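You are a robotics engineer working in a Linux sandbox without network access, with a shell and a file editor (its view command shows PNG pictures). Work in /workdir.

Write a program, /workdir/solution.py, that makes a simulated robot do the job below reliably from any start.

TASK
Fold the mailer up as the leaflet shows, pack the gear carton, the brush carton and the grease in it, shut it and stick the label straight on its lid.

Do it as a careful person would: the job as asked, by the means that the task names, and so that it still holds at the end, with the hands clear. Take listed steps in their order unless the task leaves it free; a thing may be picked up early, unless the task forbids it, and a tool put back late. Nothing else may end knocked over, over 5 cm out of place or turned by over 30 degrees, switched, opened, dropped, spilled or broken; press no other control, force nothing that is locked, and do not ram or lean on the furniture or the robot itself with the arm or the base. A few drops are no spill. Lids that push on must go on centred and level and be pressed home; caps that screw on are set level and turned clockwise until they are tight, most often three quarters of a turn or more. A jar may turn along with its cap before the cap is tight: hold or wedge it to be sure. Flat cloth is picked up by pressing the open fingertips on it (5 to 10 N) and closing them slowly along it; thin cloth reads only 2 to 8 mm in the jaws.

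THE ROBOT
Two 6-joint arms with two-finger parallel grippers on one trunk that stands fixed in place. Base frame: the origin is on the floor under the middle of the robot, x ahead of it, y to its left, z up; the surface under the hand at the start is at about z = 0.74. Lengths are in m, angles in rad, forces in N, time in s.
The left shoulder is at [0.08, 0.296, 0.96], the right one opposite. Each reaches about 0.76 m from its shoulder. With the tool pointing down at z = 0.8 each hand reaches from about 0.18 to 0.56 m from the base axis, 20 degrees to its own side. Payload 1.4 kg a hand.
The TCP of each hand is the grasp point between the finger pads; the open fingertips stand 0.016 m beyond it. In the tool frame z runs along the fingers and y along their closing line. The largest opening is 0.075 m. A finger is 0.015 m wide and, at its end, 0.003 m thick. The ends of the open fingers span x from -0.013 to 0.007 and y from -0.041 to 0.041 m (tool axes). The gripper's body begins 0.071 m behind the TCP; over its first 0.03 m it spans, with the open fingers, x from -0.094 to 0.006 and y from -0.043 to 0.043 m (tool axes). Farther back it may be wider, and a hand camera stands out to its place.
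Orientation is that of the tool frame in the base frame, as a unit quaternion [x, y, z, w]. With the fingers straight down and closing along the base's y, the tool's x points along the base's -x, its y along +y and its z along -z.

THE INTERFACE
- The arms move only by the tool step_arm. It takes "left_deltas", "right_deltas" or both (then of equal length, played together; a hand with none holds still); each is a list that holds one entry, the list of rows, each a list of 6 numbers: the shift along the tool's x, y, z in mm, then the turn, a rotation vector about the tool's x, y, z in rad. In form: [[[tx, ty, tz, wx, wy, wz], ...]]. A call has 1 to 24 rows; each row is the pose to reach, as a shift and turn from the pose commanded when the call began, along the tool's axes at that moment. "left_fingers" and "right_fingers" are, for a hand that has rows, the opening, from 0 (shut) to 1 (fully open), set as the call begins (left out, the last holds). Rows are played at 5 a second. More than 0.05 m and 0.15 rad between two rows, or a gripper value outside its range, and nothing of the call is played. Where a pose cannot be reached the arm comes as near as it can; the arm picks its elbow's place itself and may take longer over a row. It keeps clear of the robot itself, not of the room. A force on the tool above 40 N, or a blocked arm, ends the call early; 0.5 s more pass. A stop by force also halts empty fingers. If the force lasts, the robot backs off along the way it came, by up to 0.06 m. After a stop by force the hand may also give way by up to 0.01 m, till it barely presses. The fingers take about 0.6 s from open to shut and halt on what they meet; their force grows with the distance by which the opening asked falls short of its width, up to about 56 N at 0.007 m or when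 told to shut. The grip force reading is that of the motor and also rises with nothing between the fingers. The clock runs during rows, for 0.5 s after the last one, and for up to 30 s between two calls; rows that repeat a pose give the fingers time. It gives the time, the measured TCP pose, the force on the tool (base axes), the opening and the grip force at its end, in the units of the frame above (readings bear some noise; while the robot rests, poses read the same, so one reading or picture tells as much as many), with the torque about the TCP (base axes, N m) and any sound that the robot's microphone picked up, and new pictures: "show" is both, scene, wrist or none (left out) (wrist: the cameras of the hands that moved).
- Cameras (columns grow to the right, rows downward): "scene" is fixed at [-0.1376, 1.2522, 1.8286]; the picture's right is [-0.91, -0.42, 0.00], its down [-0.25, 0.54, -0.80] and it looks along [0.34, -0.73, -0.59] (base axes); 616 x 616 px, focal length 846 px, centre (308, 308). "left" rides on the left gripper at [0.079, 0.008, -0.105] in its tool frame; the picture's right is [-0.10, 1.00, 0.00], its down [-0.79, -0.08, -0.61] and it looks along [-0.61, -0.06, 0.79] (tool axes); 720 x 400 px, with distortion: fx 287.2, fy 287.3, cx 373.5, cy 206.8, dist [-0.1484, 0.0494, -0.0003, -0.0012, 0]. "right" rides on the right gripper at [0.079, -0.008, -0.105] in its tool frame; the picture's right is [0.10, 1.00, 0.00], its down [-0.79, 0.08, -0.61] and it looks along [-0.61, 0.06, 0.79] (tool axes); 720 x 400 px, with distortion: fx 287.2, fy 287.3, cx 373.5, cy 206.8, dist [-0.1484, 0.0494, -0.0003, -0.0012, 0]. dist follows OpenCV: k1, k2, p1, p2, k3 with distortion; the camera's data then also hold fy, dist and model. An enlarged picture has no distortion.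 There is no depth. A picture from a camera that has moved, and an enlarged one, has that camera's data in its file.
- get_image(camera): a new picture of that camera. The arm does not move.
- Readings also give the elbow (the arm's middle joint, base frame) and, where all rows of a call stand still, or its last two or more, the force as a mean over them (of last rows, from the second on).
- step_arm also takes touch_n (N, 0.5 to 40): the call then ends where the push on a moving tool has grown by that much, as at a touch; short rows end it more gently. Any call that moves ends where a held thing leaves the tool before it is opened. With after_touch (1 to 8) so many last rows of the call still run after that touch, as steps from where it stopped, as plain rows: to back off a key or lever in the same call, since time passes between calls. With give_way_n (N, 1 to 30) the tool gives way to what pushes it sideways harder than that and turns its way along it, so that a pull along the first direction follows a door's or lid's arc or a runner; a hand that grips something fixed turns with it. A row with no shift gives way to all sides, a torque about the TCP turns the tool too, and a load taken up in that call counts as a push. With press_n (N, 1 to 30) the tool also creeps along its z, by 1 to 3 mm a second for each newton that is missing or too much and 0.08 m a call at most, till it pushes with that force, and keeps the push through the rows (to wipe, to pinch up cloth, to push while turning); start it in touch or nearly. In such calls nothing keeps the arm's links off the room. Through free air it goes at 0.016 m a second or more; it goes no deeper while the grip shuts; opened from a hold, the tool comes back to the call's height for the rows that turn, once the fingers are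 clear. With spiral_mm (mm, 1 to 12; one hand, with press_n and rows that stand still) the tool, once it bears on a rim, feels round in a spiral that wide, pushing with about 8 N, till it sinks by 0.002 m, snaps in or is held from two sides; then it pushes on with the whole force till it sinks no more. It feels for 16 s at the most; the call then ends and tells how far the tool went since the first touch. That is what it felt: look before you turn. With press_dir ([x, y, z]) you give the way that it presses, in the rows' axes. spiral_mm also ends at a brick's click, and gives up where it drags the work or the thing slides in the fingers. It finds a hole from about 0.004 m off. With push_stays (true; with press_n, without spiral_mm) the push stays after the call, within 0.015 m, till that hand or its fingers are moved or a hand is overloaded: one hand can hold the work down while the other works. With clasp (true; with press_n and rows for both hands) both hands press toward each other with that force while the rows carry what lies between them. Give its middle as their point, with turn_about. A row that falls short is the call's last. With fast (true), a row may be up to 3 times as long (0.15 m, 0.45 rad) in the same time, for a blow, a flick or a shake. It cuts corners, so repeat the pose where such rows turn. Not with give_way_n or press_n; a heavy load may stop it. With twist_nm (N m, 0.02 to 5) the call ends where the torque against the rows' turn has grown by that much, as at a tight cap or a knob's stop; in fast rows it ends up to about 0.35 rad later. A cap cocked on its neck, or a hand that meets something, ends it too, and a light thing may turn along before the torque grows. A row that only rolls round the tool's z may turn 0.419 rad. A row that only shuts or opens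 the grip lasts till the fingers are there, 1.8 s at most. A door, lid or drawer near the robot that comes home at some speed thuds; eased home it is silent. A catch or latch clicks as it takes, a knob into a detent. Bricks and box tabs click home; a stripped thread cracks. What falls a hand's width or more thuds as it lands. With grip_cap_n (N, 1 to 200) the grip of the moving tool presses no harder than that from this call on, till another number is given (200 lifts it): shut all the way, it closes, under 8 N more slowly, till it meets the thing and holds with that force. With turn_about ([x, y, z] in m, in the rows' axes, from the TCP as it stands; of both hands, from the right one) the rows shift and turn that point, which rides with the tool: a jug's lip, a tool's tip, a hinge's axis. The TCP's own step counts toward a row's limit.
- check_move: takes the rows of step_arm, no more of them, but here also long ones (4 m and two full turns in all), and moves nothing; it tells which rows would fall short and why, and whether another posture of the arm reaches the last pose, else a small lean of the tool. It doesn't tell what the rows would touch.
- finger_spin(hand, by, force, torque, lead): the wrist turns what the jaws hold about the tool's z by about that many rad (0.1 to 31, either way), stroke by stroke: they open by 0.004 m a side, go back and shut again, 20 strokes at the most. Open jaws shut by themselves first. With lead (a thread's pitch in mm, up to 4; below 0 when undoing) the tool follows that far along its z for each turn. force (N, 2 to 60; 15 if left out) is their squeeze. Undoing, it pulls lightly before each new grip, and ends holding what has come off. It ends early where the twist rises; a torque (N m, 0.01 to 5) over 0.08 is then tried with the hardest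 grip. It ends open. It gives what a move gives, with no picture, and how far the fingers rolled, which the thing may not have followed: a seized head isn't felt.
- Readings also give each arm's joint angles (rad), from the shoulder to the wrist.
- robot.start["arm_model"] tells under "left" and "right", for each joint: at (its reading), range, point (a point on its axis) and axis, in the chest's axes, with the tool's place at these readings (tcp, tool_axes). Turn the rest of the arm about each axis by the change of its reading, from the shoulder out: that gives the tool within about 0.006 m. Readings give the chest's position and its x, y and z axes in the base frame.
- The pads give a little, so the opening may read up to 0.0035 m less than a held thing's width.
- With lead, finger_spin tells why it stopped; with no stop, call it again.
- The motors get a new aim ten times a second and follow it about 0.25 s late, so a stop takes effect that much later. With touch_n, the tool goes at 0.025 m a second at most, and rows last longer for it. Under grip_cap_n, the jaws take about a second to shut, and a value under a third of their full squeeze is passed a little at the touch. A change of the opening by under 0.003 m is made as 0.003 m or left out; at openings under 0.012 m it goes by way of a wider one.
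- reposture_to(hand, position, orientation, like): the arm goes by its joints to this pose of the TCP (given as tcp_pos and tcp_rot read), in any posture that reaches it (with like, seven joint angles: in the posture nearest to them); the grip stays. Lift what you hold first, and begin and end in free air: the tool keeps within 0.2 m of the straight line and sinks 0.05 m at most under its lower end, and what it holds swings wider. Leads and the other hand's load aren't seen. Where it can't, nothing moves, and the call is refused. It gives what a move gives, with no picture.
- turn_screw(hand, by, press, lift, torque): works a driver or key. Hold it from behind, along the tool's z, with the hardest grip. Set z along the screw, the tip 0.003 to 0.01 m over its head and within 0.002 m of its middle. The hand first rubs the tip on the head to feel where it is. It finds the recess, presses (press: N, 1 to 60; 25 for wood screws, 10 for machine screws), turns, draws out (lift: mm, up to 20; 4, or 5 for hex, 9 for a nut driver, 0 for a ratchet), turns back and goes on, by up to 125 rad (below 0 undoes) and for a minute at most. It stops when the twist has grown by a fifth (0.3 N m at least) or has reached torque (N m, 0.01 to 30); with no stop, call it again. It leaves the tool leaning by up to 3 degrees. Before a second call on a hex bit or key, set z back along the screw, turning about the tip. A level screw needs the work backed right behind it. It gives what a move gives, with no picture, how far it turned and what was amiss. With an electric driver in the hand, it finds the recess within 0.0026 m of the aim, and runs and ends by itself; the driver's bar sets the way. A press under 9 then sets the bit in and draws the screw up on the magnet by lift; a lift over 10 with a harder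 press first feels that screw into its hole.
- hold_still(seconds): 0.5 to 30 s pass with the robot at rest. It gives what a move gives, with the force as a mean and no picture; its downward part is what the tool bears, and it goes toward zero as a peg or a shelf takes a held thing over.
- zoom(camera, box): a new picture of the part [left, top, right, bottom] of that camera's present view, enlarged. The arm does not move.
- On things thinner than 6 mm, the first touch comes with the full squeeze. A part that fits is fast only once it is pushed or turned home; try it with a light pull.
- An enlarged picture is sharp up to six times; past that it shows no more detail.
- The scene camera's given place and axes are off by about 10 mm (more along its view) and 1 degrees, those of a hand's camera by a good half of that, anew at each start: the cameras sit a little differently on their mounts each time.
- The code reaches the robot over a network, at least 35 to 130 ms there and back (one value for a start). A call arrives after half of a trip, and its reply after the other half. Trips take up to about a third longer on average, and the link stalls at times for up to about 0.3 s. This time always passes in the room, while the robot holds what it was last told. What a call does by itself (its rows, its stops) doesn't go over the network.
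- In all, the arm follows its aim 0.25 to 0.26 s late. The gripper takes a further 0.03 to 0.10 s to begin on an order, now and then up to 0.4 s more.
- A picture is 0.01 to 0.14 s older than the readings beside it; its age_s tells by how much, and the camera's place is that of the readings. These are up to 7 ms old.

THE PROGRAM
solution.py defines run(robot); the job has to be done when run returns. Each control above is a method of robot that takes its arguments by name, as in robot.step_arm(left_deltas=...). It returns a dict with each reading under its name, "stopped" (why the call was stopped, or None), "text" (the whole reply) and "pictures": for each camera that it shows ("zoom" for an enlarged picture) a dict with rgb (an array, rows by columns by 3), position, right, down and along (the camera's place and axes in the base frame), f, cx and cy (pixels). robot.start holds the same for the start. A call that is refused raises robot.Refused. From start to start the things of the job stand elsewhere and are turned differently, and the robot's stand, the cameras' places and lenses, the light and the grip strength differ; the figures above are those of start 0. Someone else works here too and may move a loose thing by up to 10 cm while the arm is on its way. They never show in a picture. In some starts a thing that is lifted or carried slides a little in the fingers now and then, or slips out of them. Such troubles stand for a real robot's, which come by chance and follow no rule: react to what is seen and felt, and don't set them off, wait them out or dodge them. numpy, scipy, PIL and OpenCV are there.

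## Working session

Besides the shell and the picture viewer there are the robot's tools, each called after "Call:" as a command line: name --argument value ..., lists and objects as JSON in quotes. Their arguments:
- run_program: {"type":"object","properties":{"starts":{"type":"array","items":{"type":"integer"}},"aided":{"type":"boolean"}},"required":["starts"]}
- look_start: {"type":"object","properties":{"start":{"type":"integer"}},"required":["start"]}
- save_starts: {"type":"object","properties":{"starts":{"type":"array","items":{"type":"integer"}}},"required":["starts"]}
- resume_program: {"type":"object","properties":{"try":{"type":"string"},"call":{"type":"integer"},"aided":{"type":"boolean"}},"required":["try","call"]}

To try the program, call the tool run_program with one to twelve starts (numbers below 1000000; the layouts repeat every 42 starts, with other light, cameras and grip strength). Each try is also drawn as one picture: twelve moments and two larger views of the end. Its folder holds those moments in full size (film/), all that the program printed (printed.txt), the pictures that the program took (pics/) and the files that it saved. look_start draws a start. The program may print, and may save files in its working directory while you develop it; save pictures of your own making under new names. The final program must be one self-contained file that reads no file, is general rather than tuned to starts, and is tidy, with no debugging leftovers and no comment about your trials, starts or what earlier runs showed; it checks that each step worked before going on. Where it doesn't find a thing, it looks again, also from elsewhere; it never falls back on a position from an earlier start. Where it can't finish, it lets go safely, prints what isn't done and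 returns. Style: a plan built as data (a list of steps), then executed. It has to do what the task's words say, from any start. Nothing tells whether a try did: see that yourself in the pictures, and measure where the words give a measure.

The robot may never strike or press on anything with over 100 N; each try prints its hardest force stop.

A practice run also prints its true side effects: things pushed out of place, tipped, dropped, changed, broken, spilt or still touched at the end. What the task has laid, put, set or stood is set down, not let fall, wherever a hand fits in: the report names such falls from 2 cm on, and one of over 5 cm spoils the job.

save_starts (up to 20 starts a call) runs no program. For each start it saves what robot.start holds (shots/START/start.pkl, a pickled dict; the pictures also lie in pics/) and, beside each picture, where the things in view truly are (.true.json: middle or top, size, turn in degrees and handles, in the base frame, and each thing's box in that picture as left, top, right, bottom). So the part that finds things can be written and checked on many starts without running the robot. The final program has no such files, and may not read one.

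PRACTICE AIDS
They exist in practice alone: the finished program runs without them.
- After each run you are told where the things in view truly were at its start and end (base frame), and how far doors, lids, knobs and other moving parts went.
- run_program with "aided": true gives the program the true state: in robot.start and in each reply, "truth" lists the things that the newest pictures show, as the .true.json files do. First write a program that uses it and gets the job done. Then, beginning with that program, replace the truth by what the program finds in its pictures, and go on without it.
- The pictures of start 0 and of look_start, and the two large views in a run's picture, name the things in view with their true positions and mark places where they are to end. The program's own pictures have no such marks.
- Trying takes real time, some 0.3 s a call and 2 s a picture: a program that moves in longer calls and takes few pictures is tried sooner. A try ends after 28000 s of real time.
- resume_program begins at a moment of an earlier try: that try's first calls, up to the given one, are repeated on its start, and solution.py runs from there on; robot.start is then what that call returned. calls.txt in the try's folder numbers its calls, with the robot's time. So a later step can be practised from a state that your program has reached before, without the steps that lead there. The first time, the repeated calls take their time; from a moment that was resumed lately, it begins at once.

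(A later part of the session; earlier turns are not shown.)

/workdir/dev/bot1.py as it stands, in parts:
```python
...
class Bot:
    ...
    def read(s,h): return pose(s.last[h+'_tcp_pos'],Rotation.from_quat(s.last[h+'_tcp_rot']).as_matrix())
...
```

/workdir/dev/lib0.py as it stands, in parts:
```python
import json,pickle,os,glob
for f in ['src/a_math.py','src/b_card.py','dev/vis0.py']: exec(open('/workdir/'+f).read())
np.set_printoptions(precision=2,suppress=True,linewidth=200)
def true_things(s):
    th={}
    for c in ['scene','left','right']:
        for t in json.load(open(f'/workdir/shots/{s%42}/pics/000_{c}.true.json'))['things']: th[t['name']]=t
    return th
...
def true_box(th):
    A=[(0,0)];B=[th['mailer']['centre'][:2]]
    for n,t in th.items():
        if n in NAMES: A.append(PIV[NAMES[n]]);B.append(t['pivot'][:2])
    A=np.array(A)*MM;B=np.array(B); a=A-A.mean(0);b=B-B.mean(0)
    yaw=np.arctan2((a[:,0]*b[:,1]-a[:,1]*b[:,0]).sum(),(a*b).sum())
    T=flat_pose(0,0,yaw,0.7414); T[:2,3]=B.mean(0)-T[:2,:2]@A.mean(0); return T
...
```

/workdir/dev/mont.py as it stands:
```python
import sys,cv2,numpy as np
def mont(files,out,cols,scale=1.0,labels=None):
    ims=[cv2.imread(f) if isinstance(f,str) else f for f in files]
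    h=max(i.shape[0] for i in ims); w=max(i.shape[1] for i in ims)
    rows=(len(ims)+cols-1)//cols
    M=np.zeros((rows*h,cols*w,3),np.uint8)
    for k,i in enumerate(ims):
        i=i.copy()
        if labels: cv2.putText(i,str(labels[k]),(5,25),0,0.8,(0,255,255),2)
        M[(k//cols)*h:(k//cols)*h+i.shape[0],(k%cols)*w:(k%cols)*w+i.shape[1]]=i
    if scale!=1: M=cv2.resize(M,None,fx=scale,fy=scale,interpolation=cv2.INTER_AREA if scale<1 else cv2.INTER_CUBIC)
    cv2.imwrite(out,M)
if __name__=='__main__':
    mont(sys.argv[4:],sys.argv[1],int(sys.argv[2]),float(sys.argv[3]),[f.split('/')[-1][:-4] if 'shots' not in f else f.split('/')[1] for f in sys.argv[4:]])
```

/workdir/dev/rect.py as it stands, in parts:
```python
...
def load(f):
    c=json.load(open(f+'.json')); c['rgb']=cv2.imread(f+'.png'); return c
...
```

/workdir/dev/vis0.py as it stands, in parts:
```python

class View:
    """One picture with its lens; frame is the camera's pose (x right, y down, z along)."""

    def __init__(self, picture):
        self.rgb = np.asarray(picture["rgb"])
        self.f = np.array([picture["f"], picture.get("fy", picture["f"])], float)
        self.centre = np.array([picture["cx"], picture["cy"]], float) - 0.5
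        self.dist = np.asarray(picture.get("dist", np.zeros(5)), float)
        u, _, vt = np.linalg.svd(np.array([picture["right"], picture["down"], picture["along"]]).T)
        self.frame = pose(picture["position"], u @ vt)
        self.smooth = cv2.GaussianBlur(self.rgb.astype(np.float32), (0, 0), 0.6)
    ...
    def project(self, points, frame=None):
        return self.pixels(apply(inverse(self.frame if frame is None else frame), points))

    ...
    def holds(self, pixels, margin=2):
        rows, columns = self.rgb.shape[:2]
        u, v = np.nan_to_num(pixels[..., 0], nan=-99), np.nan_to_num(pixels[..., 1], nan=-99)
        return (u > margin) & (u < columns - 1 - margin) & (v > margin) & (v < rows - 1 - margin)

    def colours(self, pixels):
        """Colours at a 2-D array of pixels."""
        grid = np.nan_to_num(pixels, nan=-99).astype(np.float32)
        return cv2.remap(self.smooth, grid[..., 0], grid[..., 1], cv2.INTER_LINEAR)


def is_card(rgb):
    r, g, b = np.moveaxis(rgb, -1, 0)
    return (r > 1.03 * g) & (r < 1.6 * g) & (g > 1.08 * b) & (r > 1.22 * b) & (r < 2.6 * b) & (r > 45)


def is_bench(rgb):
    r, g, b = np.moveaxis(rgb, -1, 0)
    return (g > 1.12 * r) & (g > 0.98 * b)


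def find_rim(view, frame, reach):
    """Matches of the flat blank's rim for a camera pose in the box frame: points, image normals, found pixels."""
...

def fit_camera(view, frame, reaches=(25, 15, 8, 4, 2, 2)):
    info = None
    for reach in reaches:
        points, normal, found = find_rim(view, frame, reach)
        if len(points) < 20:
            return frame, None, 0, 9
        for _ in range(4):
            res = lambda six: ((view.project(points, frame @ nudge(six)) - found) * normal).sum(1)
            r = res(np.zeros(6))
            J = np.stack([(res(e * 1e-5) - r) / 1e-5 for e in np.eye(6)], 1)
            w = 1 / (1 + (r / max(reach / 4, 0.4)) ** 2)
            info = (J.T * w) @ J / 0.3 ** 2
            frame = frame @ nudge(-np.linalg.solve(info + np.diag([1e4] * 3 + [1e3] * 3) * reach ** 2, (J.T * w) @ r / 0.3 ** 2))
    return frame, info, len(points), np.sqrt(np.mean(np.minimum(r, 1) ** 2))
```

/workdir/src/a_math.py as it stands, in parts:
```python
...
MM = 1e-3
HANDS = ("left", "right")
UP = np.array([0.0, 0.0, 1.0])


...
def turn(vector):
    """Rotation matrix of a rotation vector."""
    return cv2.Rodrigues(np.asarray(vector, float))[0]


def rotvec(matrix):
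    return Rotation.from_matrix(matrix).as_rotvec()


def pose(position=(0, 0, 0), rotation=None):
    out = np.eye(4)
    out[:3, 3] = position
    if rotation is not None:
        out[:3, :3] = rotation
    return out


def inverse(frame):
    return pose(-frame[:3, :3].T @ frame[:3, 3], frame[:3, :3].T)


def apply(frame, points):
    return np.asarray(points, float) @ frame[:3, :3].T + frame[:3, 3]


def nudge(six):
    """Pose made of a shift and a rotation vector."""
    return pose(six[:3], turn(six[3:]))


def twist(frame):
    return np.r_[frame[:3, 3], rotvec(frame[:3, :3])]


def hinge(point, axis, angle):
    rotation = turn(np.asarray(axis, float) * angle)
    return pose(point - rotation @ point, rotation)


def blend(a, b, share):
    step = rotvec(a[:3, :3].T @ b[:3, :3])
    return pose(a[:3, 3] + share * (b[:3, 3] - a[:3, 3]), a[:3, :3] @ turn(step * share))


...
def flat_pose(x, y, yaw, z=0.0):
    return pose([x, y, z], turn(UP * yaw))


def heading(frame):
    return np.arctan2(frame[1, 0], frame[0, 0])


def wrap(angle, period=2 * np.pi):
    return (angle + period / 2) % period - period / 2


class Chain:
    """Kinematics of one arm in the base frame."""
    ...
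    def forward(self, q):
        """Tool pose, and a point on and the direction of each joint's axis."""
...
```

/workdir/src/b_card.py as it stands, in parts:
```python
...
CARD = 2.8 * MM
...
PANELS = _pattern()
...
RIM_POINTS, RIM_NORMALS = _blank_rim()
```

```bash
cd /workdir; cat > dev/t2.py <<'E'
exec(open('/workdir/dev/lib0.py').read())
out={}
for s in (41,10,25):
    st,log=pickle.load(open(f'runs/008_start{s}/log.pkl','rb')); B=true_box(true_things(s))
    ch=pose(st['chest position'],np.array(st['chest axes']).T)
    for h in HANDS:
        C=Chain(st['arm_model'][h],ch); D=[]; prevq=np.array(st[h+'_joint angles'])[C.used]
        corr=None
        for cmd,r in [({},st)]+log:
            q=np.array(r[h+'_joint angles'])[C.used]
            if h in r['pictures']:
                v=View(r['pictures'][h]); F0=inverse(B)@v.frame
                best=None
                for init in [F0]+([F0@corr] if corr is not None else []):
                    x=fit_camera(v,init,(30,25,15,8,4,2,2))
                    if best is None or x[2]*(1-x[3])>best[2]*(1-best[3]): best=x
                F,info,n,rms=best
                if info is not None and n>70 and rms<0.45:
                    corr=inverse(F0)@F
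                    T=pose(r[h+'_tcp_pos'],Rotation.from_quat(r[h+'_tcp_rot']).as_matrix())
                    D.append(dict(q=q,dq=q-prevq,cam=v.frame,true=B@F,info=info,n=n,rms=rms,T=T,cmd=cmd.get(h),force=r[h+'_force'],torque=r[h+'_torque']))
            if abs(q-prevq).max()>0.01: prevq=q
        out[s,h]=(st['arm_model'][h],ch,D); print(s,h,len(D),np.mean([d['rms'] for d in D]))
pickle.dump(out,open('dev/cal1.pkl','wb'))
E
python3 dev/t2.py
cat > dev/t3.py <<'E'
exec(open('/workdir/dev/lib0.py').read())
from scipy.optimize import least_squares
out=pickle.load(open('dev/cal1.pkl','rb'))
def grav(C,q):
    T,P,A=C.forward(q)
    coms=[(P[1]+P[2])/2,(P[2]+P[3])/2,(P[3]+P[4])/2,P[5],apply(T,[-0.04,0,-0.1])]; ms=[1.2,1.0,0.45,0.4,0.7]; first=[1,2,3,4,5]
    tau=np.zeros(6)
    for c,m,f in zip(coms,ms,first):
        for j in range(f+1): tau[j]+=A[j]@np.cross(c-P[j],[0,0,-9.81*m])
    return tau
for key,(m,ch,D) in out.items():
    C=Chain(m,ch)
    for d in D: d['tau']=grav(C,d['q']); d['fk']=C.forward(d['q'])[0]; d['L']=np.linalg.cholesky(np.linalg.inv(np.linalg.inv(d['info'])+np.diag([.4e-3]*3+[.002]*3)**2)).T
    for name,mask in [('off',[1,0,0,0,0,0]),('off+grav',[1,1,0,0,0,0]),('+dir',[1,1,1,0,0,0]),('+signtau',[1,1,0,1,0,0]),('+gain',[1,1,0,0,1,0]),('+base',[1,1,0,0,0,1])]:
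        def errs(x):
            E=[]
            for d in D:
                dq=x[6:12]*mask[0]+x[12:18]*d['tau']*mask[1]+x[18:24]*np.sign(d['dq'])*mask[2]+x[24:30]*np.tanh(d['tau']/0.1)*mask[3]+x[30:36]*(d['q']-C.at)*mask[4]
                P=nudge(x[36:42]*mask[5])@C.forward(d['q']+dq)[0]@inverse(d['fk'])@d['cam']@nudge(x[:6])
                E.append(twist(inverse(d['true'])@P))
            return np.array(E)
        def res(x): return np.r_[np.concatenate([d['L']@e for d,e in zip(D,errs(x))]),x/0.05]
        x=least_squares(res,np.zeros(42),loss='soft_l1',f_scale=2).x
        E=errs(x); tip=E[:,:3]+np.cross(E[:,3:],[0,0,0.145])
        print(key,name,'tip rms mm',np.sqrt((tip**2).mean(0))*1e3,'deg',np.degrees(np.sqrt((E[:,3:]**2).mean(0))))
        if name in('off+grav',): print('    cam',x[:3]*1e3,np.degrees(x[3:6]),'off',np.degrees(x[6:12]),'c',np.degrees(x[12:18]))
        if name=='+dir': print('    dir',np.degrees(x[18:24]))
        if name=='+signtau': print('    sg',np.degrees(x[24:30]))
        if name=='+gain': print('    g',np.degrees(x[30:36]))
    if key==(10,'right'): break
E
time python3 dev/t3.py
```

```text
41 left 38 0.28003788739317426
41 right 38 0.2813634099266893
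10 left 37 0.2618350310077499
10 right 38 0.2523867819588184
25 left 38 0.2840726375061078
25 right 38 0.22989373845769753
(41, 'left') off tip rms mm [2.21 2.62 1.65] deg [0.33 0.24 0.28]
(41, 'left') off+grav tip rms mm [1.99 1.48 1.78] deg [0.44 0.28 0.29]
    cam [ 1.35 -2.88  6.44] [-0.55 -0.64  0.72] off [ 1.19 -2.96  1.53 -3.5   1.64  2.31] c [-0.    0.14  0.21  0.3   0.62  4.57]
(41, 'left') +dir tip rms mm [1.96 1.71 1.71] deg [0.41 0.25 0.28]
    dir [-0.01  0.03 -0.15 -0.05  0.   -0.09]
(41, 'left') +signtau tip rms mm [2.13 1.43 1.71] deg [0.46 0.26 0.26]
    sg [ 0.   -1.48  0.66  0.07 -0.55  1.5 ]
(41, 'left') +gain tip rms mm [1.35 1.35 1.96] deg [0.43 0.27 0.26]
    g [ 0.23  0.15 -1.84 -0.91  0.52 -0.11]
(41, 'left') +base tip rms mm [0.8  0.67 0.53] deg [0.13 0.09 0.08]
(41, 'right') off tip rms mm [1.76 1.96 0.99] deg [0.25 0.18 0.16]
(41, 'right') off+grav tip rms mm [1.31 1.37 1.04] deg [0.22 0.2  0.15]
    cam [ 0.01 -1.94  8.6 ] [-0.15  0.34 -0.18] off [-0.1  -2.07  0.45 -2.4  -0.83  1.06] c [0.   0.08 0.32 0.37 0.9  1.72]
(41, 'right') +dir tip rms mm [1.13 1.31 1.03] deg [0.22 0.2  0.16]
    dir [-0.07 -0.08 -0.07 -0.02  0.01 -0.08]
(41, 'right') +signtau tip rms mm [1.28 1.35 1.01] deg [0.22 0.2  0.16]
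    sg [ 0.   -1.03  0.37  0.14  0.31  0.32]
(41, 'right') +gain tip rms mm [1.22 1.06 0.92] deg [0.2  0.22 0.15]
    g [ 0.31 -1.02 -1.17 -0.69  0.45  0.03]
(41, 'right') +base tip rms mm [0.74 0.48 0.56] deg [0.07 0.09 0.05]
(10, 'left') off tip rms mm [2.45 2.54 1.72] deg [0.27 0.18 0.16]
(10, 'left') off+grav tip rms mm [2.38 2.45 1.71] deg [0.27 0.17 0.17]
    cam [-2.4   1.39 13.88] [-0.02 -1.13  1.33] off [-1.01  1.15 -2.55  2.54 -1.56 -2.82] c [-0.   -0.02  0.21  0.38  0.03  0.07]
(10, 'left') +dir tip rms mm [2.16 2.32 1.54] deg [0.24 0.16 0.17]
    dir [-0.19 -0.    0.01 -0.08 -0.03 -0.01]
(10, 'left') +signtau tip rms mm [2.38 2.45 1.69] deg [0.26 0.16 0.15]
    sg [-0.    0.61 -1.22  0.18  0.29 -0.04]
(10, 'left') +gain tip rms mm [1.53 1.79 1.12] deg [0.28 0.15 0.35]
    g [-1.03  1.66  0.1  -0.33 -0.2  -0.25]
(10, 'left') +base tip rms mm [0.94 0.61 0.67] deg [0.09 0.11 0.12]
(10, 'right') off tip rms mm [3.97 5.08 4.44] deg [0.75 0.47 0.43]
(10, 'right') off+grav tip rms mm [3.65 4.14 4.24] deg [0.96 0.5  0.43]
    cam [-0.92 -1.59 -2.36] [ 0.05 -0.98  2.03] off [ 2.3  -3.96  3.35 -7.53  1.89 -1.93] c [ 0.    0.08  0.47 -1.16  1.2   3.5 ]
(10, 'right') +dir tip rms mm [3.55 3.89 4.18] deg [0.97 0.51 0.44]
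    dir [-0.02 -0.07 -0.14 -0.    0.08 -0.06]
(10, 'right') +signtau tip rms mm [3.61 4.45 4.54] deg [0.81 0.48 0.49]
    sg [ 0.   -2.09  1.81  0.54  0.26  1.06]
(10, 'right') +gain tip rms mm [3.09 3.45 3.34] deg [0.98 0.47 0.45]
    g [ 1.45  3.44 -2.39 -2.23 -3.54  0.29]
(10, 'right') +base tip rms mm [1.5  2.21 0.73] deg [0.24 0.19 0.24]
real	2m6.138s
user	2m35.194s
sys	0m0.076s
```

```bash
cd /workdir; cat > dev/t3.py <<'E'
import os; os.environ['OMP_NUM_THREADS']='1'; os.environ['OPENBLAS_NUM_THREADS']='1'
exec(open('/workdir/dev/lib0.py').read())
from scipy.optimize import minimize
out=pickle.load(open('dev/cal1.pkl','rb'))
def grav(C,q):
    T,P,A=C.forward(q)
    coms=[(P[1]+P[2])/2,(P[2]+P[3])/2,(P[3]+P[4])/2,P[5],apply(T,[-0.04,0,-0.1])]; ms=[1.2,1.0,0.45,0.4,0.7]; first=[1,2,3,4,5]
    tau=np.zeros(6)
    for c,m,f in zip(coms,ms,first):
        for j in range(f+1): tau[j]+=A[j]@np.cross(c-P[j],[0,0,-9.81*m])
    return tau
FE=['off','grav','dir','sgn','gain','sin2','cos2','fric']
def feats(C,d):
    q=d['q']; t=d['tau']
    return np.array([np.ones(6),t,np.sign(d['dq']),np.tanh(t/0.05),q-C.at,np.sin(2*q),np.cos(2*q),d['lag']])
NF=len(FE)
# x: joints NF*6, frames 6*6, cam 6
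def model(C,d,x):
    f=feats(C,d); dq=(f*x[:NF*6].reshape(NF,6)).sum(0); F=np.eye(4); tw=[]; jt=[]
    for i in range(6):
        e=x[NF*6+6*i:NF*6+6*i+6]; p=C.point[i]
        F=F@pose(p)@nudge(e)@pose(-p); pw=apply(F,p)
        tw.append((pw,F[:3,:3])); jt.append((pw,F[:3,:3]@C.axis[i]))
        F=F@hinge(p,C.axis[i],d['q'][i]+dq[i]-C.at[i])
    P=F@C.tool@inverse(d['fk'])@d['cam']@nudge(x[-6:]); R=P[:3,:3].T; o=P[:3,3]
    Jq=np.array([np.r_[R@np.cross(a,o-p),R@a] for p,a in jt]).T
    J=[Jq*f[k] for k in range(NF)]
    for p,A in tw:
        J.append(np.vstack([R@A,np.zeros((3,3))])); J.append(np.vstack([R@np.cross(A.T,o-p).T,R@A]))
    J.append(np.eye(6))
    return twist(inverse(P)@d['true']),np.hstack(J),Jq
groups=[f'{f}{j}' if f in('dir','sgn','grav','fric') else f for f in FE for j in range(6)]+[g for i in range(6) for g in [f'pos{i}']*3+[f'rot{i}']*3]+['campos']*3+['camrot']*3
G=sorted(set(groups)); gi=np.array([G.index(g) for g in groups])
hp=np.log([0.03 if g=='off' else 0.005 if g[:3] in('cam','rot') else 0.002 for g in G]+[2e-4,5e-4]+[0.001]*6)
sets=[]
for key,(m,ch,D) in out.items():
    C=Chain(m,ch)
    for d in D:
        d['tau']=grav(C,d['q']); d['fk']=C.forward(d['q'])[0]; d['cov']=np.linalg.inv(d['info'])
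        d['lag']=np.zeros(6) if d['cmd'] is None else np.clip(C.solve(d['cmd'],d['q'])[0]-d['q'],-.02,.02)*100
    sets.append([key,C,D,np.zeros(len(groups))])
def noise(d,Jq,hp): 
    s=np.exp(hp[-8:]); return 2*d['cov']+np.diag([s[0]]*3+[s[1]]*3)**2+(Jq*s[2:]**2)@Jq.T
def solve(L,D,hp):
    sd=np.exp(hp[gi]); N=np.array([noise(d,l[2],hp) for d,l in zip(D,L)]); W=np.linalg.inv(np.linalg.cholesky(N))
    A=(W@np.array([l[1] for l in L])).reshape(-1,len(sd))*sd; y=(W@np.array([l[3] for l in L])[...,None]).ravel()
    H=A.T@A+np.eye(len(sd)); z=np.linalg.solve(H,A.T@y)
    return z*sd,0.5*(y@y-z@A.T@y+np.linalg.slogdet(H)[1]+np.linalg.slogdet(N)[1].sum())
for outer in range(2):
    Ls=[]
    for S in sets:
        key,C,D,x=S
        for it in range(3):
            L=[model(C,d,x) for d in D]; L=[l+(l[0]+l[1]@x,) for l in L]; x=solve(L,D,hp)[0]
        E=np.array([l[0] for l in L]); tip=E[:,:3]+np.cross(E[:,3:],[0,0,0.145]); bad=np.linalg.norm(tip,axis=1)>0.004
        print(key,'tip rms',np.sqrt((tip[~bad]**2).mean(0))*1e3,'deg',np.degrees(np.sqrt((E[~bad,3:]**2).mean(0))),'bad',bad.sum())
        S[2]=[d for d,b in zip(D,bad) if not b]; S[3]=x; Ls.append([l for l,b in zip(L,bad) if not b])
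        if outer: 
            for k in (0,1,2,3): print('    ',FE[k],np.degrees(x[6*k:6*k+6]),end='')
            print('\n     base',x[NF*6:NF*6+3]*1e3,np.degrees(x[NF*6+3:NF*6+6]),'cam',x[-6:-3]*1e3,np.degrees(x[-3:]))
    if outer==0:
        hp=minimize(lambda hp:sum(solve(L,S[2],hp)[1] for L,S in zip(Ls,sets)),hp,method='L-BFGS-B',bounds=[(-11,-1)]*len(hp),options=dict(maxiter=40)).x
        print({g:round(float(np.exp(h))*1e3,2) for g,h in zip(G+['np','nr']+list('012345'),hp)})
E
time python3 dev/t3.py
```

```text
(41, 'left') tip rms [0.45 0.42 0.36] deg [0.09 0.07 0.06] bad 0
(41, 'right') tip rms [0.34 0.33 0.29] deg [0.05 0.07 0.04] bad 0
(10, 'left') tip rms [0.38 0.35 0.27] deg [0.06 0.06 0.07] bad 0
(10, 'right') tip rms [0.81 0.94 0.53] deg [0.13 0.12 0.08] bad 1
(25, 'left') tip rms [0.42 0.32 0.32] deg [0.06 0.05 0.07] bad 0
(25, 'right') tip rms [0.93 1.44 0.55] deg [0.2  0.12 0.12] bad 2
{'campos': 4.51, 'camrot': 4.05, 'cos2': 0.73, 'dir0': 1.32, 'dir1': 0.03, 'dir2': 0.02, 'dir3': 0.19, 'dir4': 0.35, 'dir5': 0.3, 'fric0': 1.04, 'fric1': 0.23, 'fric2': 0.02, 'fric3': 0.02, 'fric4': 0.17, 'fric5': 0.12, 'gain': 1.02, 'grav0': 2.0, 'grav1': 0.62, 'grav2': 0.54, 'grav3': 5.34, 'grav4': 8.56, 'grav5': 1.92, 'off': 31.93, 'pos0': 8.74, 'pos1': 0.17, 'pos2': 1.85, 'pos3': 2.29, 'pos4': 0.49, 'pos5': 0.63, 'rot0': 11.07, 'rot1': 0.45, 'rot2': 0.84, 'rot3': 0.78, 'rot4': 0.49, 'rot5': 0.46, 'sgn0': 2.0, 'sgn1': 1.86, 'sgn2': 1.89, 'sgn3': 1.91, 'sgn4': 1.34, 'sgn5': 0.22, 'sin2': 0.09, 'np': 0.26, 'nr': 0.53, '0': 1.02, '1': 0.35, '2': 0.03, '3': 0.63, '4': 0.03, '5': 0.02}
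(41, 'left') tip rms [0.44 0.41 0.41] deg [0.09 0.07 0.06] bad 0
     off [ 0.04  0.18 -0.37 -2.6   1.05  0.35]     grav [0.   0.05 0.01 0.18 0.44 0.  ]     dir [-0.06 -0.    0.   -0.01  0.   -0.01]     sgn [ 0.    0.   -0.    0.1   0.08  0.  ]
     base [-7.37 -4.27 -1.71] [ 0.05 -0.89 -0.01] cam [ 0.57 -1.18  5.2 ] [-0.41 -0.09 -0.1 ]
(41, 'right') tip rms [0.39 0.33 0.32] deg [0.05 0.07 0.04] bad 0
     off [-0.45  0.17  0.21 -1.89 -1.48  0.52]     grav [ 0.    0.02  0.03  0.32  0.5  -0.  ]     dir [-0.06 -0.    0.   -0.   -0.01 -0.02]     sgn [ 0.    0.    0.    0.11  0.08 -0.  ]
     base [-2.83  1.06 -0.68] [-0.25 -0.8  -0.05] cam [ 0.23 -0.1   7.31] [-0.04  0.16  0.14]
(10, 'left') tip rms [0.41 0.36 0.31] deg [0.06 0.06 0.07] bad 0
     off [-0.5   0.49  0.18  1.76 -2.09 -3.83]     grav [ 0.    0.03 -0.01  0.4   0.43  0.  ]     dir [-0.09 -0.    0.   -0.01 -0.03 -0.02]     sgn [0.   0.   0.   0.14 0.07 0.  ]
     base [11.63 -1.92 -3.97] [ 0.05 -1.06  0.06] cam [-5.95  3.57  8.96] [ 0.07 -0.17  0.  ]
(10, 'right') tip rms [0.42 0.5  0.43] deg [0.05 0.06 0.05] bad 0
     off [ 0.06  0.43 -0.97 -4.91  0.56 -1.57]     grav [ 0.    0.03 -0.    0.24  0.38  0.  ]     dir [-0.07 -0.    0.    0.   -0.02 -0.01]     sgn [ 0.    0.   -0.    0.03  0.05  0.  ]
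     base [-20.82   5.17  -0.62] [-0.05 -0.88  0.01] cam [-3.82 -3.18  1.44] [0.17 0.1  0.08]
(25, 'left') tip rms [0.44 0.31 0.41] deg [0.06 0.05 0.06] bad 0
     off [ 0.22  0.41  0.21  1.83  2.06 -0.46]     grav [0.   0.03 0.02 0.31 0.6  0.01]     dir [-0.1  -0.    0.    0.   -0.03 -0.  ]     sgn [0.   0.   0.   0.13 0.07 0.  ]
     base [10.87 -5.89 -4.48] [ 0.06 -1.21 -0.03] cam [-3.81  3.23 -7.21] [ 0.25 -0.32 -0.21]
(25, 'right') tip rms [0.53 0.34 0.35] deg [0.08 0.06 0.05] bad 0
     off [ 0.19 -0.13 -0.68 -5.51 -0.18  2.88]     grav [ 0.    0.03  0.03  0.24  0.41 -0.  ]     dir [-0.05 -0.    0.   -0.01  0.   -0.01]     sgn [ 0.   -0.   -0.    0.08  0.08 -0.  ]
     base [-21.75  -3.32  -0.15] [-0.25 -0.39  0.02] cam [-6.48  0.73  2.26] [-0.21 -0.27 -0.09]
real	0m12.518s
user	0m12.402s
sys	0m0.076s
```

```bash
cd /workdir; cat >> dev/t3.py <<'E'
pickle.dump([(S[0],S[3]) for S in sets],open('dev/calx.pkl','wb'))
lag=np.array([np.r_[d['lag']*10,d['dq'],d['tau'],(d['T'][:3,3]-d['cmd'][:3,3])*1e3] for S in sets for d in S[2] if d['cmd'] is not None])
for j in range(6):
    A=np.c_[np.ones(len(lag)),np.sign(lag[:,6+j]),lag[:,12+j]]
    c=np.linalg.lstsq(A,lag[:,j],rcond=None)[0]; print(j,'lag mrad sd',lag[:,j].std().round(2),'fit',c,'res',(lag[:,j]-A@c).std().round(2), np.percentile(lag[:,j],[5,25,50,75,95]))
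print(np.percentile(lag[:,18:],[5,25,50,75,95],axis=0))
# fingertips
from mont import mont
ims=[]
for (s,h),x in [(S[0],S[3]) for S in sets][:4]:
    st,log=pickle.load(open(f'runs/008_start{s}/log.pkl','rb'))
    rs=[r for c,r in log if h in r['pictures']]
    for r in (rs[0],rs[2]):
        v=View(r['pictures'][h]); T=pose(r[h+'_tcp_pos'],Rotation.from_quat(r[h+'_tcp_rot']).as_matrix())
        F=inverse(T)@v.frame@nudge(x[-6:]); w=r[h+'_gripper_width']/2
        S=5; im=cv2.resize(v.rgb[...,::-1],None,fx=S,fy=S,interpolation=cv2.INTER_CUBIC)
        P=np.array([[xx,sg*(w+t),z] for sg in(1,-1) for t in(0,.003) for xx,z in((.007,.016),(-.006,.016),(.007,0),(.007,-.02))])
        uv=(v.project(P,F)+.5)*S-.5
        for p in uv: cv2.circle(im,tuple(np.round(p).astype(int)),2,(255,0,255),-1)
        c=uv[:2].mean(0).astype(int); ims.append(im[c[1]-80:c[1]+260,c[0]-170:c[0]+170])
mont(ims,'v/m1.png',4)
E
python3 dev/t3.py | tail -11
```

```text
0 lag mrad sd 3.19 fit [-0.79  1.59  0.  ] res 2.78 [-6.12 -2.51 -0.48  1.69  4.59]
1 lag mrad sd 7.2 fit [-5.73  3.47  0.56] res 5.95 [-11.38  -5.67  -1.13   4.43  12.01]
2 lag mrad sd 8.88 fit [ 2.34  1.68 -0.47] res 8.71 [-14.78  -5.34  -0.02   5.16  15.7 ]
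3 lag mrad sd 6.73 fit [0.45 1.07 0.73] res 6.65 [-10.04  -3.46   0.44   4.77  11.54]
4 lag mrad sd 4.24 fit [ 0.52  2.76 -0.6 ] res 3.19 [-5.6  -2.56  0.6   4.14  7.25]
5 lag mrad sd 4.6 fit [ -1.36   2.51 -26.86] res 3.83 [-8.9  -3.72 -0.66  2.1   5.98]
[[-1.99 -2.55 -3.66]
 [-0.94 -1.33 -1.57]
 [-0.19 -0.28 -0.24]
 [ 0.43  0.49  1.43]
 [ 1.8   1.52  3.79]]
```

View /workdir/v/m1.png

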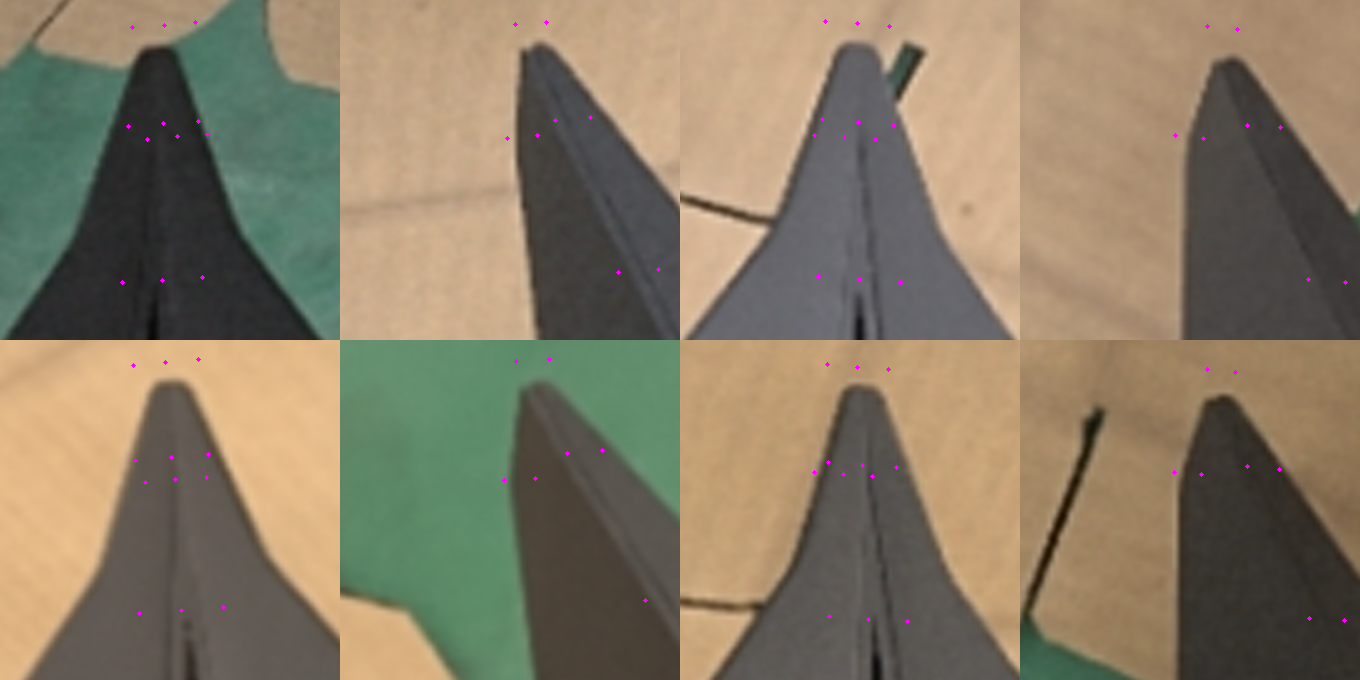

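```bash
cd /workdir; python3 - <<'E'
s=open('dev/vis0.py').read()
s=s[:s.index('def fit_camera')]
s=s.replace('\n\nclass View:','\n\n# ---------------------------------------------------------------- pictures\n\nclass View:',1)
s+='''def fit_camera(view, frame, reaches=(8, 4, 2, 2)):
    """The camera's pose in the box frame from the flat blank's rim: pose, covariance, quality."""
    for reach in reaches:
        points, normal, found = find_rim(view, frame, reach)
        if len(points) < 30:
            return frame, None, 0.0
        for _ in range(4):
            def misfit(six):
                return np.nan_to_num(((view.project(points, frame @ nudge(six)) - found) * normal).sum(1))
            r = misfit(np.zeros(6))
            jacobian = np.stack([(misfit(e * 1e-5) - r) / 1e-5 for e in np.eye(6)], 1)
            weighted = jacobian.T / (1 + (r / max(reach / 4, 0.4)) ** 2) / 0.4 ** 2
            damping = np.diag([1e4] * 3 + [1e3] * 3) * reach ** 2
            frame = frame @ nudge(-np.linalg.solve(weighted @ jacobian + damping, weighted @ r))
    return frame, np.linalg.inv(weighted @ jacobian + np.eye(6)), float((np.abs(r) < 0.6).sum())


def top_view(view, frame, z, origin, shape, cell):
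    """The picture laid on the level plane at height z; rows run along y, columns along x."""
    rows, columns = np.indices(shape)
    points = np.stack([origin[0] + columns * cell, origin[1] + rows * cell, np.full(shape, z)], -1)
    at = view.project(points, frame)
    return view.colours(at), view.holds(at)


def search_blank(view, frame, keep=3):
    """Likely poses of the flat blank on the bench, best first."""
    cell, half = 0.008, 42
    origin = np.array([-0.25, -0.75])
    rgb, seen = top_view(view, frame, BENCH, origin, (190, 160), cell)
    card, bench = (is_card(rgb) & seen).astype(np.float32), (is_bench(rgb) & seen).astype(np.float32)
    found = []
    for yaw in np.radians(np.arange(0, 360, 5)):
        shape = np.zeros((2 * half + 1,) * 2, np.uint8)
        for *_, outline in PANELS.values():
            corners = np.array(outline) * MM @ turn(UP * yaw)[:2, :2].T / cell + half
            cv2.fillPoly(shape, [np.round(corners * 16).astype(np.int32)], 1, shift=4)
        ring = cv2.dilate(shape, np.ones((7, 7), np.uint8)) - shape
        score = cv2.matchTemplate(card - bench, shape - ring.astype(np.float32), cv2.TM_CCORR)
        _, top, _, (column, row) = cv2.minMaxLoc(score)
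        found.append((top, yaw, origin + (np.array([column, row]) + half) * cell))
    chosen = []
    for top, yaw, place in sorted(found, key=lambda f: -f[0]):
        if top > 300 and all(abs(wrap(yaw - heading(other))) > 0.15 for other in chosen):
            chosen.append(flat_pose(*place, yaw, BENCH + CARD / 2))
    return chosen[:keep]


def lock_on_blank(view, frame, blank=None):
    """Camera pose in the box frame, from a guess of the blank's pose or else by search; None if it isn't seen."""
    best = (None, None, 0.0)
    if blank is not None:
        best = fit_camera(view, inverse(blank) @ frame, (12, 8, 4, 2, 2))
    if not rim_agrees(view, *best):
        for guess in search_blank(view, frame):
            fit = fit_camera(view, inverse(guess) @ frame, (20, 15, 12, 8, 4, 2, 2))
            best = max(best, fit, key=lambda f: f[2])
    return best[:2] if rim_agrees(view, *best) else None


def rim_agrees(view, frame, covariance, quality):
    """Whether a fit explains nearly all of the rim that is in the open."""
    if covariance is None or quality < 70:
        return False
    inner = view.project(RIM_POINTS - 0.004 * RIM_NORMALS, frame)
    outer = view.project(RIM_POINTS + 0.004 * RIM_NORMALS, frame)
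    seen = view.holds(inner) & view.holds(outer)
    inner, outer = view.colours(inner[None])[0], view.colours(outer[None])[0]
    return quality > 0.6 * (seen & (is_card(inner) | is_bench(inner)) & (is_card(outer) | is_bench(outer))).sum()
'''
open('src/c_view.py','w').write(s)
s=open('src/a_math.py').read()
s=s.replace('UP = np.array([0.0, 0.0, 1.0])','UP = np.array([0.0, 0.0, 1.0])\nBENCH = 0.74')
open('src/a_math.py','w').write(s)
E
cat > src/d_arm.py <<'E'


# ---------------------------------------------------------------- the arms and their errors
# The motors' readings miss the real hand by millimetres and degrees. Each arm gets a model of that:
# joint offsets, sag, small shifts of each joint's axis and of the camera, fitted to pictures of the blank.

TIP = pose([-0.001, 0, 0.016])
DEG = np.pi / 180
ERROR_MEAN = np.r_[np.zeros(6), np.array([0, 0.03, 0.015, 0.28, 0.46, 0]) * DEG,
                   0, 0, -0.002, 0, -0.85 * DEG, 0, np.zeros(36)]
ERROR_SPREAD = np.r_[0.01, 0.01, 0.012, 0.06, 0.035, 0.045, np.array([1e-3, 0.02, 0.02, 0.06, 0.08, 1e-3]) * DEG,
                     0.014, 0.005, 0.003, 0.004, 0.005, 0.01,
                     np.ravel([[shift * MM] * 3 + [6e-4] * 3 for shift in (0.3, 1.8, 2.2, 0.5, 0.6)]),
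                     [0.0045] * 3, [0.004] * 3]
PLAY = np.array([0, 0, 0, 0.1, 0.07, 0]) * DEG


class Failed(Exception):
    """A step did not work out."""


class Arm:
    def __init__(self, name, start):
        self.name = name
        self.side = 1 if name == "left" else -1
        chest = pose(start["chest position"], turn(rotvec(np.array(start["chest axes"]).T)))
        self.chain = Chain(start["arm_model"][name], chest)
        self.real = Chain(start["arm_model"][name], chest)
        self.take_reading(start)
        self.mount = inverse(self.read) @ View(start["pictures"][name]).frame
        self.set_errors(ERROR_MEAN.copy())
        self.opening = 1.0
        self.resync()

    def take_reading(self, reply):
        rotation = Rotation.from_quat(reply[self.name + "_tcp_rot"]).as_matrix()
        self.read = pose(reply[self.name + "_tcp_pos"], rotation)
        self.q = self.chain.solve(self.read, np.array(reply[self.name + "_joint angles"])[self.chain.used])[0]
        self.force = np.array(reply[self.name + "_force"])
        self.width = reply[self.name + "_gripper_width"]

    def resync(self):
        """Take the present pose for the commanded one."""
        self.command, self.q_command, self.aim = self.read, self.q, self.tip

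    def set_errors(self, errors):
        self.errors = errors
        frame = np.eye(4)
        for k, (point, axis) in enumerate(zip(self.chain.point, self.chain.axis)):
            frame = frame @ pose(point) @ nudge(errors[12 + 6 * k:18 + 6 * k]) @ pose(-point)
            self.real.point[k], self.real.axis[k] = apply(frame, point), frame[:3, :3] @ axis
            frame = frame @ hinge(point, axis, errors[k])
        self.real.tool = frame @ self.chain.tool @ TIP
        self.camera = inverse(TIP) @ self.mount @ nudge(errors[-6:])

    def weight_torques(self, q):
        tool, points, axes = self.chain.forward(q)
        centres = [(points[k] + points[k + 1]) / 2 for k in (1, 2, 3)] + [points[5], apply(tool, [-0.04, 0, -0.1])]
        torques = np.zeros(6)
        for k, (centre, mass) in enumerate(zip(centres, (1.2, 1.0, 0.45, 0.4, 0.7)), 2):
            lever = centre - points[:k]
            torques[:k] -= 9.81 * mass * (axes[:k, 0] * lever[:, 1] - axes[:k, 1] * lever[:, 0])
        return torques

    def sag(self, q):
        torques = self.weight_torques(q)
        return self.errors[6:12] * torques + PLAY * np.tanh(torques / 0.05)

    def tip_at(self, q):
        """Real pose of the fingertips' middle for these joint readings."""
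        return self.real.forward(q + self.sag(q))[0]

    @property
    def tip(self):
        return self.tip_at(self.q)

    def joints_for(self, tip, near):
        """Joint readings that bring the real fingertips to this pose, and their margin to the joints' ends."""
        q, margin = self.real.solve(tip, near)
        return q - self.sag(q), margin

    def camera_model(self, q):
        """The real camera pose, with its derivatives (in its own axes) by the errors and by the joints."""
        tip, points, axes = self.real.forward(q + self.sag(q))
        frame = tip @ self.camera
        back, lever = frame[:3, :3].T, frame[:3, 3] - points
        joints = np.vstack([back @ np.cross(axes, lever).T, back @ axes.T])
        columns = [joints, joints * self.weight_torques(q)]
        link = np.eye(3)
        for k in range(6):
            columns.append(np.block([[back @ link, back @ np.cross(link.T, lever[k]).T],
                                     [np.zeros((3, 3)), back @ link]]))
            link = turn(axes[k] * (q[k] - self.chain.at[k] + self.errors[k])) @ link
        return frame, np.hstack(columns + [np.eye(6)]), joints


class Survey:
    """Fits both arms' errors, the scene camera's pose and the blank's places to all sightings of the flat blank."""

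    def __init__(self, arms, scene_frame):
        self.arms, self.given = arms, scene_frame
        self.scene_error = np.zeros(6)
        self.places, self.sightings = [], []

    @property
    def scene(self):
        return self.given @ nudge(self.scene_error)

    def blank(self, index=-1):
        return flat_pose(*self.places[index], BENCH + CARD / 2)

    def new_place(self, frame):
        self.places.append(np.r_[frame[:2, 3], heading(frame)])

    def add(self, camera, in_box, covariance):
        q = self.arms[camera].q.copy() if camera in HANDS else None
        self.sightings.append((camera, q, len(self.places) - 1, in_box, covariance))

    def solve(self, rounds=3):
        n = len(ERROR_MEAN)
        slots = {"left": slice(0, n), "right": slice(n, 2 * n), "scene": slice(2 * n, 2 * n + 6)}
        spread = np.r_[ERROR_SPREAD, ERROR_SPREAD, [0.01] * 3, [0.012] * 3, np.ones(3 * len(self.places))]
        for _ in range(rounds):
            x = np.r_[self.arms["left"].errors, self.arms["right"].errors, self.scene_error, np.ravel(self.places)]
            normal = np.diag(spread ** -2)
            pull = normal @ (np.r_[ERROR_MEAN, ERROR_MEAN, np.zeros(6), np.ravel(self.places)] - x)
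            for camera, q, place, in_box, covariance in self.sightings:
                jacobian = np.zeros((6, len(x)))
                noise = covariance + np.diag([3e-4] * 3 + [6e-4] * 3) ** 2
                if camera == "scene":
                    frame, jacobian[:, slots[camera]] = self.scene, np.eye(6)
                else:
                    frame, jacobian[:, slots[camera]], joints = self.arms[camera].camera_model(q)
                    noise = noise + (joints * (np.array([1.6, 0.4, 0.1, 0.7, 0.4, 0.3]) * 1e-3) ** 2) @ joints.T
                blank, back = self.blank(place), frame[:3, :3].T
                first = 2 * n + 6 + 3 * place
                jacobian[:3, first:first + 2] = -back[:, :2]
                jacobian[:, first + 2] = -np.r_[back @ np.cross(UP, frame[:3, 3] - blank[:3, 3]), back @ UP]
                error = twist(inverse(frame) @ blank @ in_box)
                weight = np.linalg.inv(noise)
                if len(self.sightings) > 8 and np.linalg.norm(error[:3]) < 0.015:
                    weight /= 1 + error @ weight @ error / 40
                normal += jacobian.T @ weight @ jacobian
                pull += jacobian.T @ weight @ error
            x += np.linalg.solve(normal, pull)
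            for name in HANDS:
                self.arms[name].set_errors(x[slots[name]])
            self.scene_error, self.places = x[slots["scene"]], list(x[2 * n + 6:].reshape(-1, 3))
        self.covariance = np.linalg.inv(normal)
        for arm in self.arms.values():
            arm.aim = arm.tip_at(arm.q_command)


def tool_axes(facing, lean=0.0, towards=0.0):
    """Fingers down with the camera looking to the heading facing, then the tips leant out to a heading (degrees)."""
    upright = turn(UP * facing * DEG) @ np.diag([-1.0, 1.0, -1.0])
    return turn(np.array([np.sin(towards * DEG), -np.cos(towards * DEG), 0]) * lean * DEG) @ upright


class Rig:
    """The robot, driven by real fingertip poses."""

    def __init__(self, robot):
        self.robot = robot
        self.arms = {name: Arm(name, robot.start) for name in HANDS}
        self.reply = robot.start

    def note(self, reply):
        self.reply = reply
        for arm in self.arms.values():
            arm.take_reading(reply)
        return reply

    def look(self, camera):
        return View(self.note(self.robot.get_image(camera=camera))["pictures"][camera])

    def zoom(self, camera, box):
        return View(self.note(self.robot.zoom(camera=camera, box=[int(v) for v in box]))["pictures"]["zoom"])

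    def rows(self, paths, pace):
        """Each hand's poses and joints, row by row; raises Failed where a row can't be reached."""
        last = {name: self.arms[name].aim for name in paths}
        joints = {name: self.arms[name].q_command for name in paths}
        rows = []
        for k in range(max(len(path) for path in paths.values())):
            goal = {name: path[min(k, len(path) - 1)] for name, path in paths.items()}
            steps = [twist(inverse(last[name]) @ goal[name]) for name in paths]
            count = max(max(np.linalg.norm(s[:3]) / pace, np.linalg.norm(s[3:]) / min(0.12, 8 * pace)) for s in steps)
            count = max(1, int(np.ceil(count - 0.05)))
            for share in np.arange(1, count + 1) / count:
                for name in paths:
                    joints[name], margin = self.arms[name].joints_for(blend(last[name], goal[name], share), joints[name])
                    if margin < 0.03:
                        raise Failed(f"the {name} hand can't reach {np.round(goal[name][:3, 3], 3)}")
                rows.append(dict(joints))
            last = goal
        return rows

    def move(self, paths, pace=0.03, fingers=None, rest=1, **options):
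        """Follow lists of fingertip poses at pace metres a row; fingers gives openings in metres."""
        paths = {name: [path] if isinstance(path, np.ndarray) else list(path) for name, path in paths.items()}
        rows = self.rows(paths, pace)
        rows += [rows[-1]] * rest
        for name, width in (fingers or {}).items():
            self.arms[name].opening = options[name + "_fingers"] = float(np.clip(width / 0.075, 0, 1))
        size = int(np.ceil(len(rows) / np.ceil(len(rows) / 24)))
        for first in range(0, len(rows), size):
            for name in paths:
                arm = self.arms[name]
                commands = [arm.chain.forward(row[name])[0] for row in rows[first:first + size]]
                deltas = [twist(inverse(arm.command) @ command) / [MM, MM, MM, 1, 1, 1] for command in commands]
                options[name + "_deltas"] = [np.round(deltas, 5).tolist()]
                arm.command, arm.q_command = commands[-1], rows[first:first + size][-1][name]
                arm.aim = arm.tip_at(arm.q_command)
            reply = self.note(self.robot.step_arm(**options))
            if reply["stopped"] or "out of reach" in reply["text"]:
                for name in paths:
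                    self.arms[name].resync()
                raise Failed(reply["stopped"] or "a hand fell short of its path")
        return reply

    def settle(self, name, target, within=0.7 * MM, tries=4):
        """Bring a free hand onto the target in spite of the joints' friction."""
        arm = self.arms[name]
        for _ in range(tries):
            miss = target[:3, 3] - arm.tip[:3, 3]
            if np.linalg.norm(miss) < within:
                break
            self.move({name: pose(arm.aim[:3, 3] + miss, target[:3, :3])}, 0.004)
E
cat > dev/lib.py <<'E'
import os; os.environ['OMP_NUM_THREADS']='1'; os.environ['OPENBLAS_NUM_THREADS']='1'
import json,pickle,glob,sys
sys.path.insert(0,'/workdir/dev')
from mont import mont
for f in sorted(glob.glob('/workdir/src/*.py')): exec(compile(open(f).read(),f,'exec'))
exec(open('/workdir/dev/truth.py').read())
E
python3 - <<'E'
s=open('/workdir/dev/lib0.py').read().split('\n',2)[2]
open('/workdir/dev/truth.py','w').write('\nimport json,pickle,os\n'+s)
E
cat > dev/t4.py <<'E'
exec(open('/workdir/dev/lib.py').read())
for s in list(range(46))+[84,126]:
    st=pickle.load(open(f'shots/{s}/start.pkl','rb')); B=true_box(true_things(s)); o=[]
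    for h in ('scene','left','right'):
        v=View(st['pictures'][h]); t=time.time()
        r=lock_on_blank(v,v.frame)
        if r is None: o.append(f'{h} --'); continue
        d=twist(inverse(v.frame)@B@r[0]); o.append(f'{h} {np.linalg.norm(d[:3])*1e3:.0f}mm {np.degrees(np.linalg.norm(d[3:])):.0f}d')
    print(s,*o,end=' | ' if s%2==0 else '\n')
print(time.time()-t)
E
python3 dev/t4.py
```

```text
0 scene 21mm 1d left 14mm 3d right 6mm 3d | 1 scene 16mm 1d left 8mm 2d right 23mm 6d
2 scene 3mm 1d left 11mm 3d right 7mm 1d | 3 scene 14mm 1d left 24mm 4d right 12mm 6d
4 scene 9mm 1d left 8mm 4d right 9mm 1d | 5 scene 9mm 1d left 4mm 1d right 12mm 3d
6 scene 6mm 1d left 14mm 3d right 9mm 1d | 7 scene 14mm 1d left 8mm 4d right 7mm 3d
8 scene 14mm 1d left 13mm 2d right 7mm 4d | 9 scene 13mm 1d left 8mm 2d right 9mm 1d
10 scene 9mm 1d left 18mm 5d right 22mm 6d | 11 scene 17mm 1d left 13mm 5d right 13mm 4d
12 scene 16mm 0d left 12mm 2d right 11mm 4d | 13 scene 13mm 1d left 11mm 1d right 9mm 3d
14 scene 11mm 2d left 8mm 2d right 14mm 2d | 15 scene 20mm 1d left 7mm 3d right 8mm 1d
16 scene 16mm 1d left 16mm 3d right 7mm 2d | 17 scene 13mm 1d left 9mm 2d right 5mm 2d
18 scene 12mm 1d left 13mm 2d right 13mm 3d | 19 scene 24mm 2d left 13mm 2d right 13mm 8d
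20 scene 23mm 1d left 13mm 2d right 23mm 5d | 21 scene 22mm 2d left 2mm 2d right 14mm 6d
22 scene 14mm 1d left 2mm 2d right 7mm 3d | 23 scene 14mm 0d left 20mm 4d right 12mm 4d
24 scene 26mm 1d left 19mm 4d right 9mm 3d | 25 scene 8mm 1d left 15mm 3d right 16mm 7d
26 scene 12mm 1d left 12mm 3d right 11mm 6d | 27 scene 10mm 1d left 10mm 4d right 10mm 4d
28 scene 5mm 1d left 9mm 7d right 12mm 5d | 29 scene 4mm 1d left 7mm 5d right 16mm 5d
30 scene 2mm 1d left 18mm 4d right 15mm 3d | 31 scene 13mm 1d left 16mm 4d right 12mm 4d
32 scene 8mm 1d left 9mm 4d right 20mm 4d | 33 scene 22mm 2d left 16mm 2d right 8mm 4d
34 scene 18mm 1d left 9mm 2d right 8mm 4d | 35 scene 18mm 0d left 14mm 3d right 13mm 3d
36 scene 20mm 0d left 13mm 3d right 17mm 3d | 37 scene 6mm 2d left 8mm 2d right 4mm 3d
38 scene 27mm 1d left 11mm 3d right 10mm 4d | 39 scene 10mm 1d left 14mm 5d right 6mm 1d
40 scene 8mm 1d left 5mm 2d right 11mm 2d | 41 scene 7mm 1d left 14mm 4d right 13mm 3d
42 scene 14mm 1d left 8mm 5d right 10mm 3d | 43 scene 11mm 1d left 3mm 2d right 25mm 5d
44 scene 15mm 1d left 12mm 4d right 4mm 1d | 45 scene 7mm 1d left 10mm 4d right 17mm 6d
84 scene 5mm 0d left 12mm 5d right 8mm 3d | 126 scene 12mm 1d left 14mm 4d right 8mm 3d | 0.1487443447113037
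```

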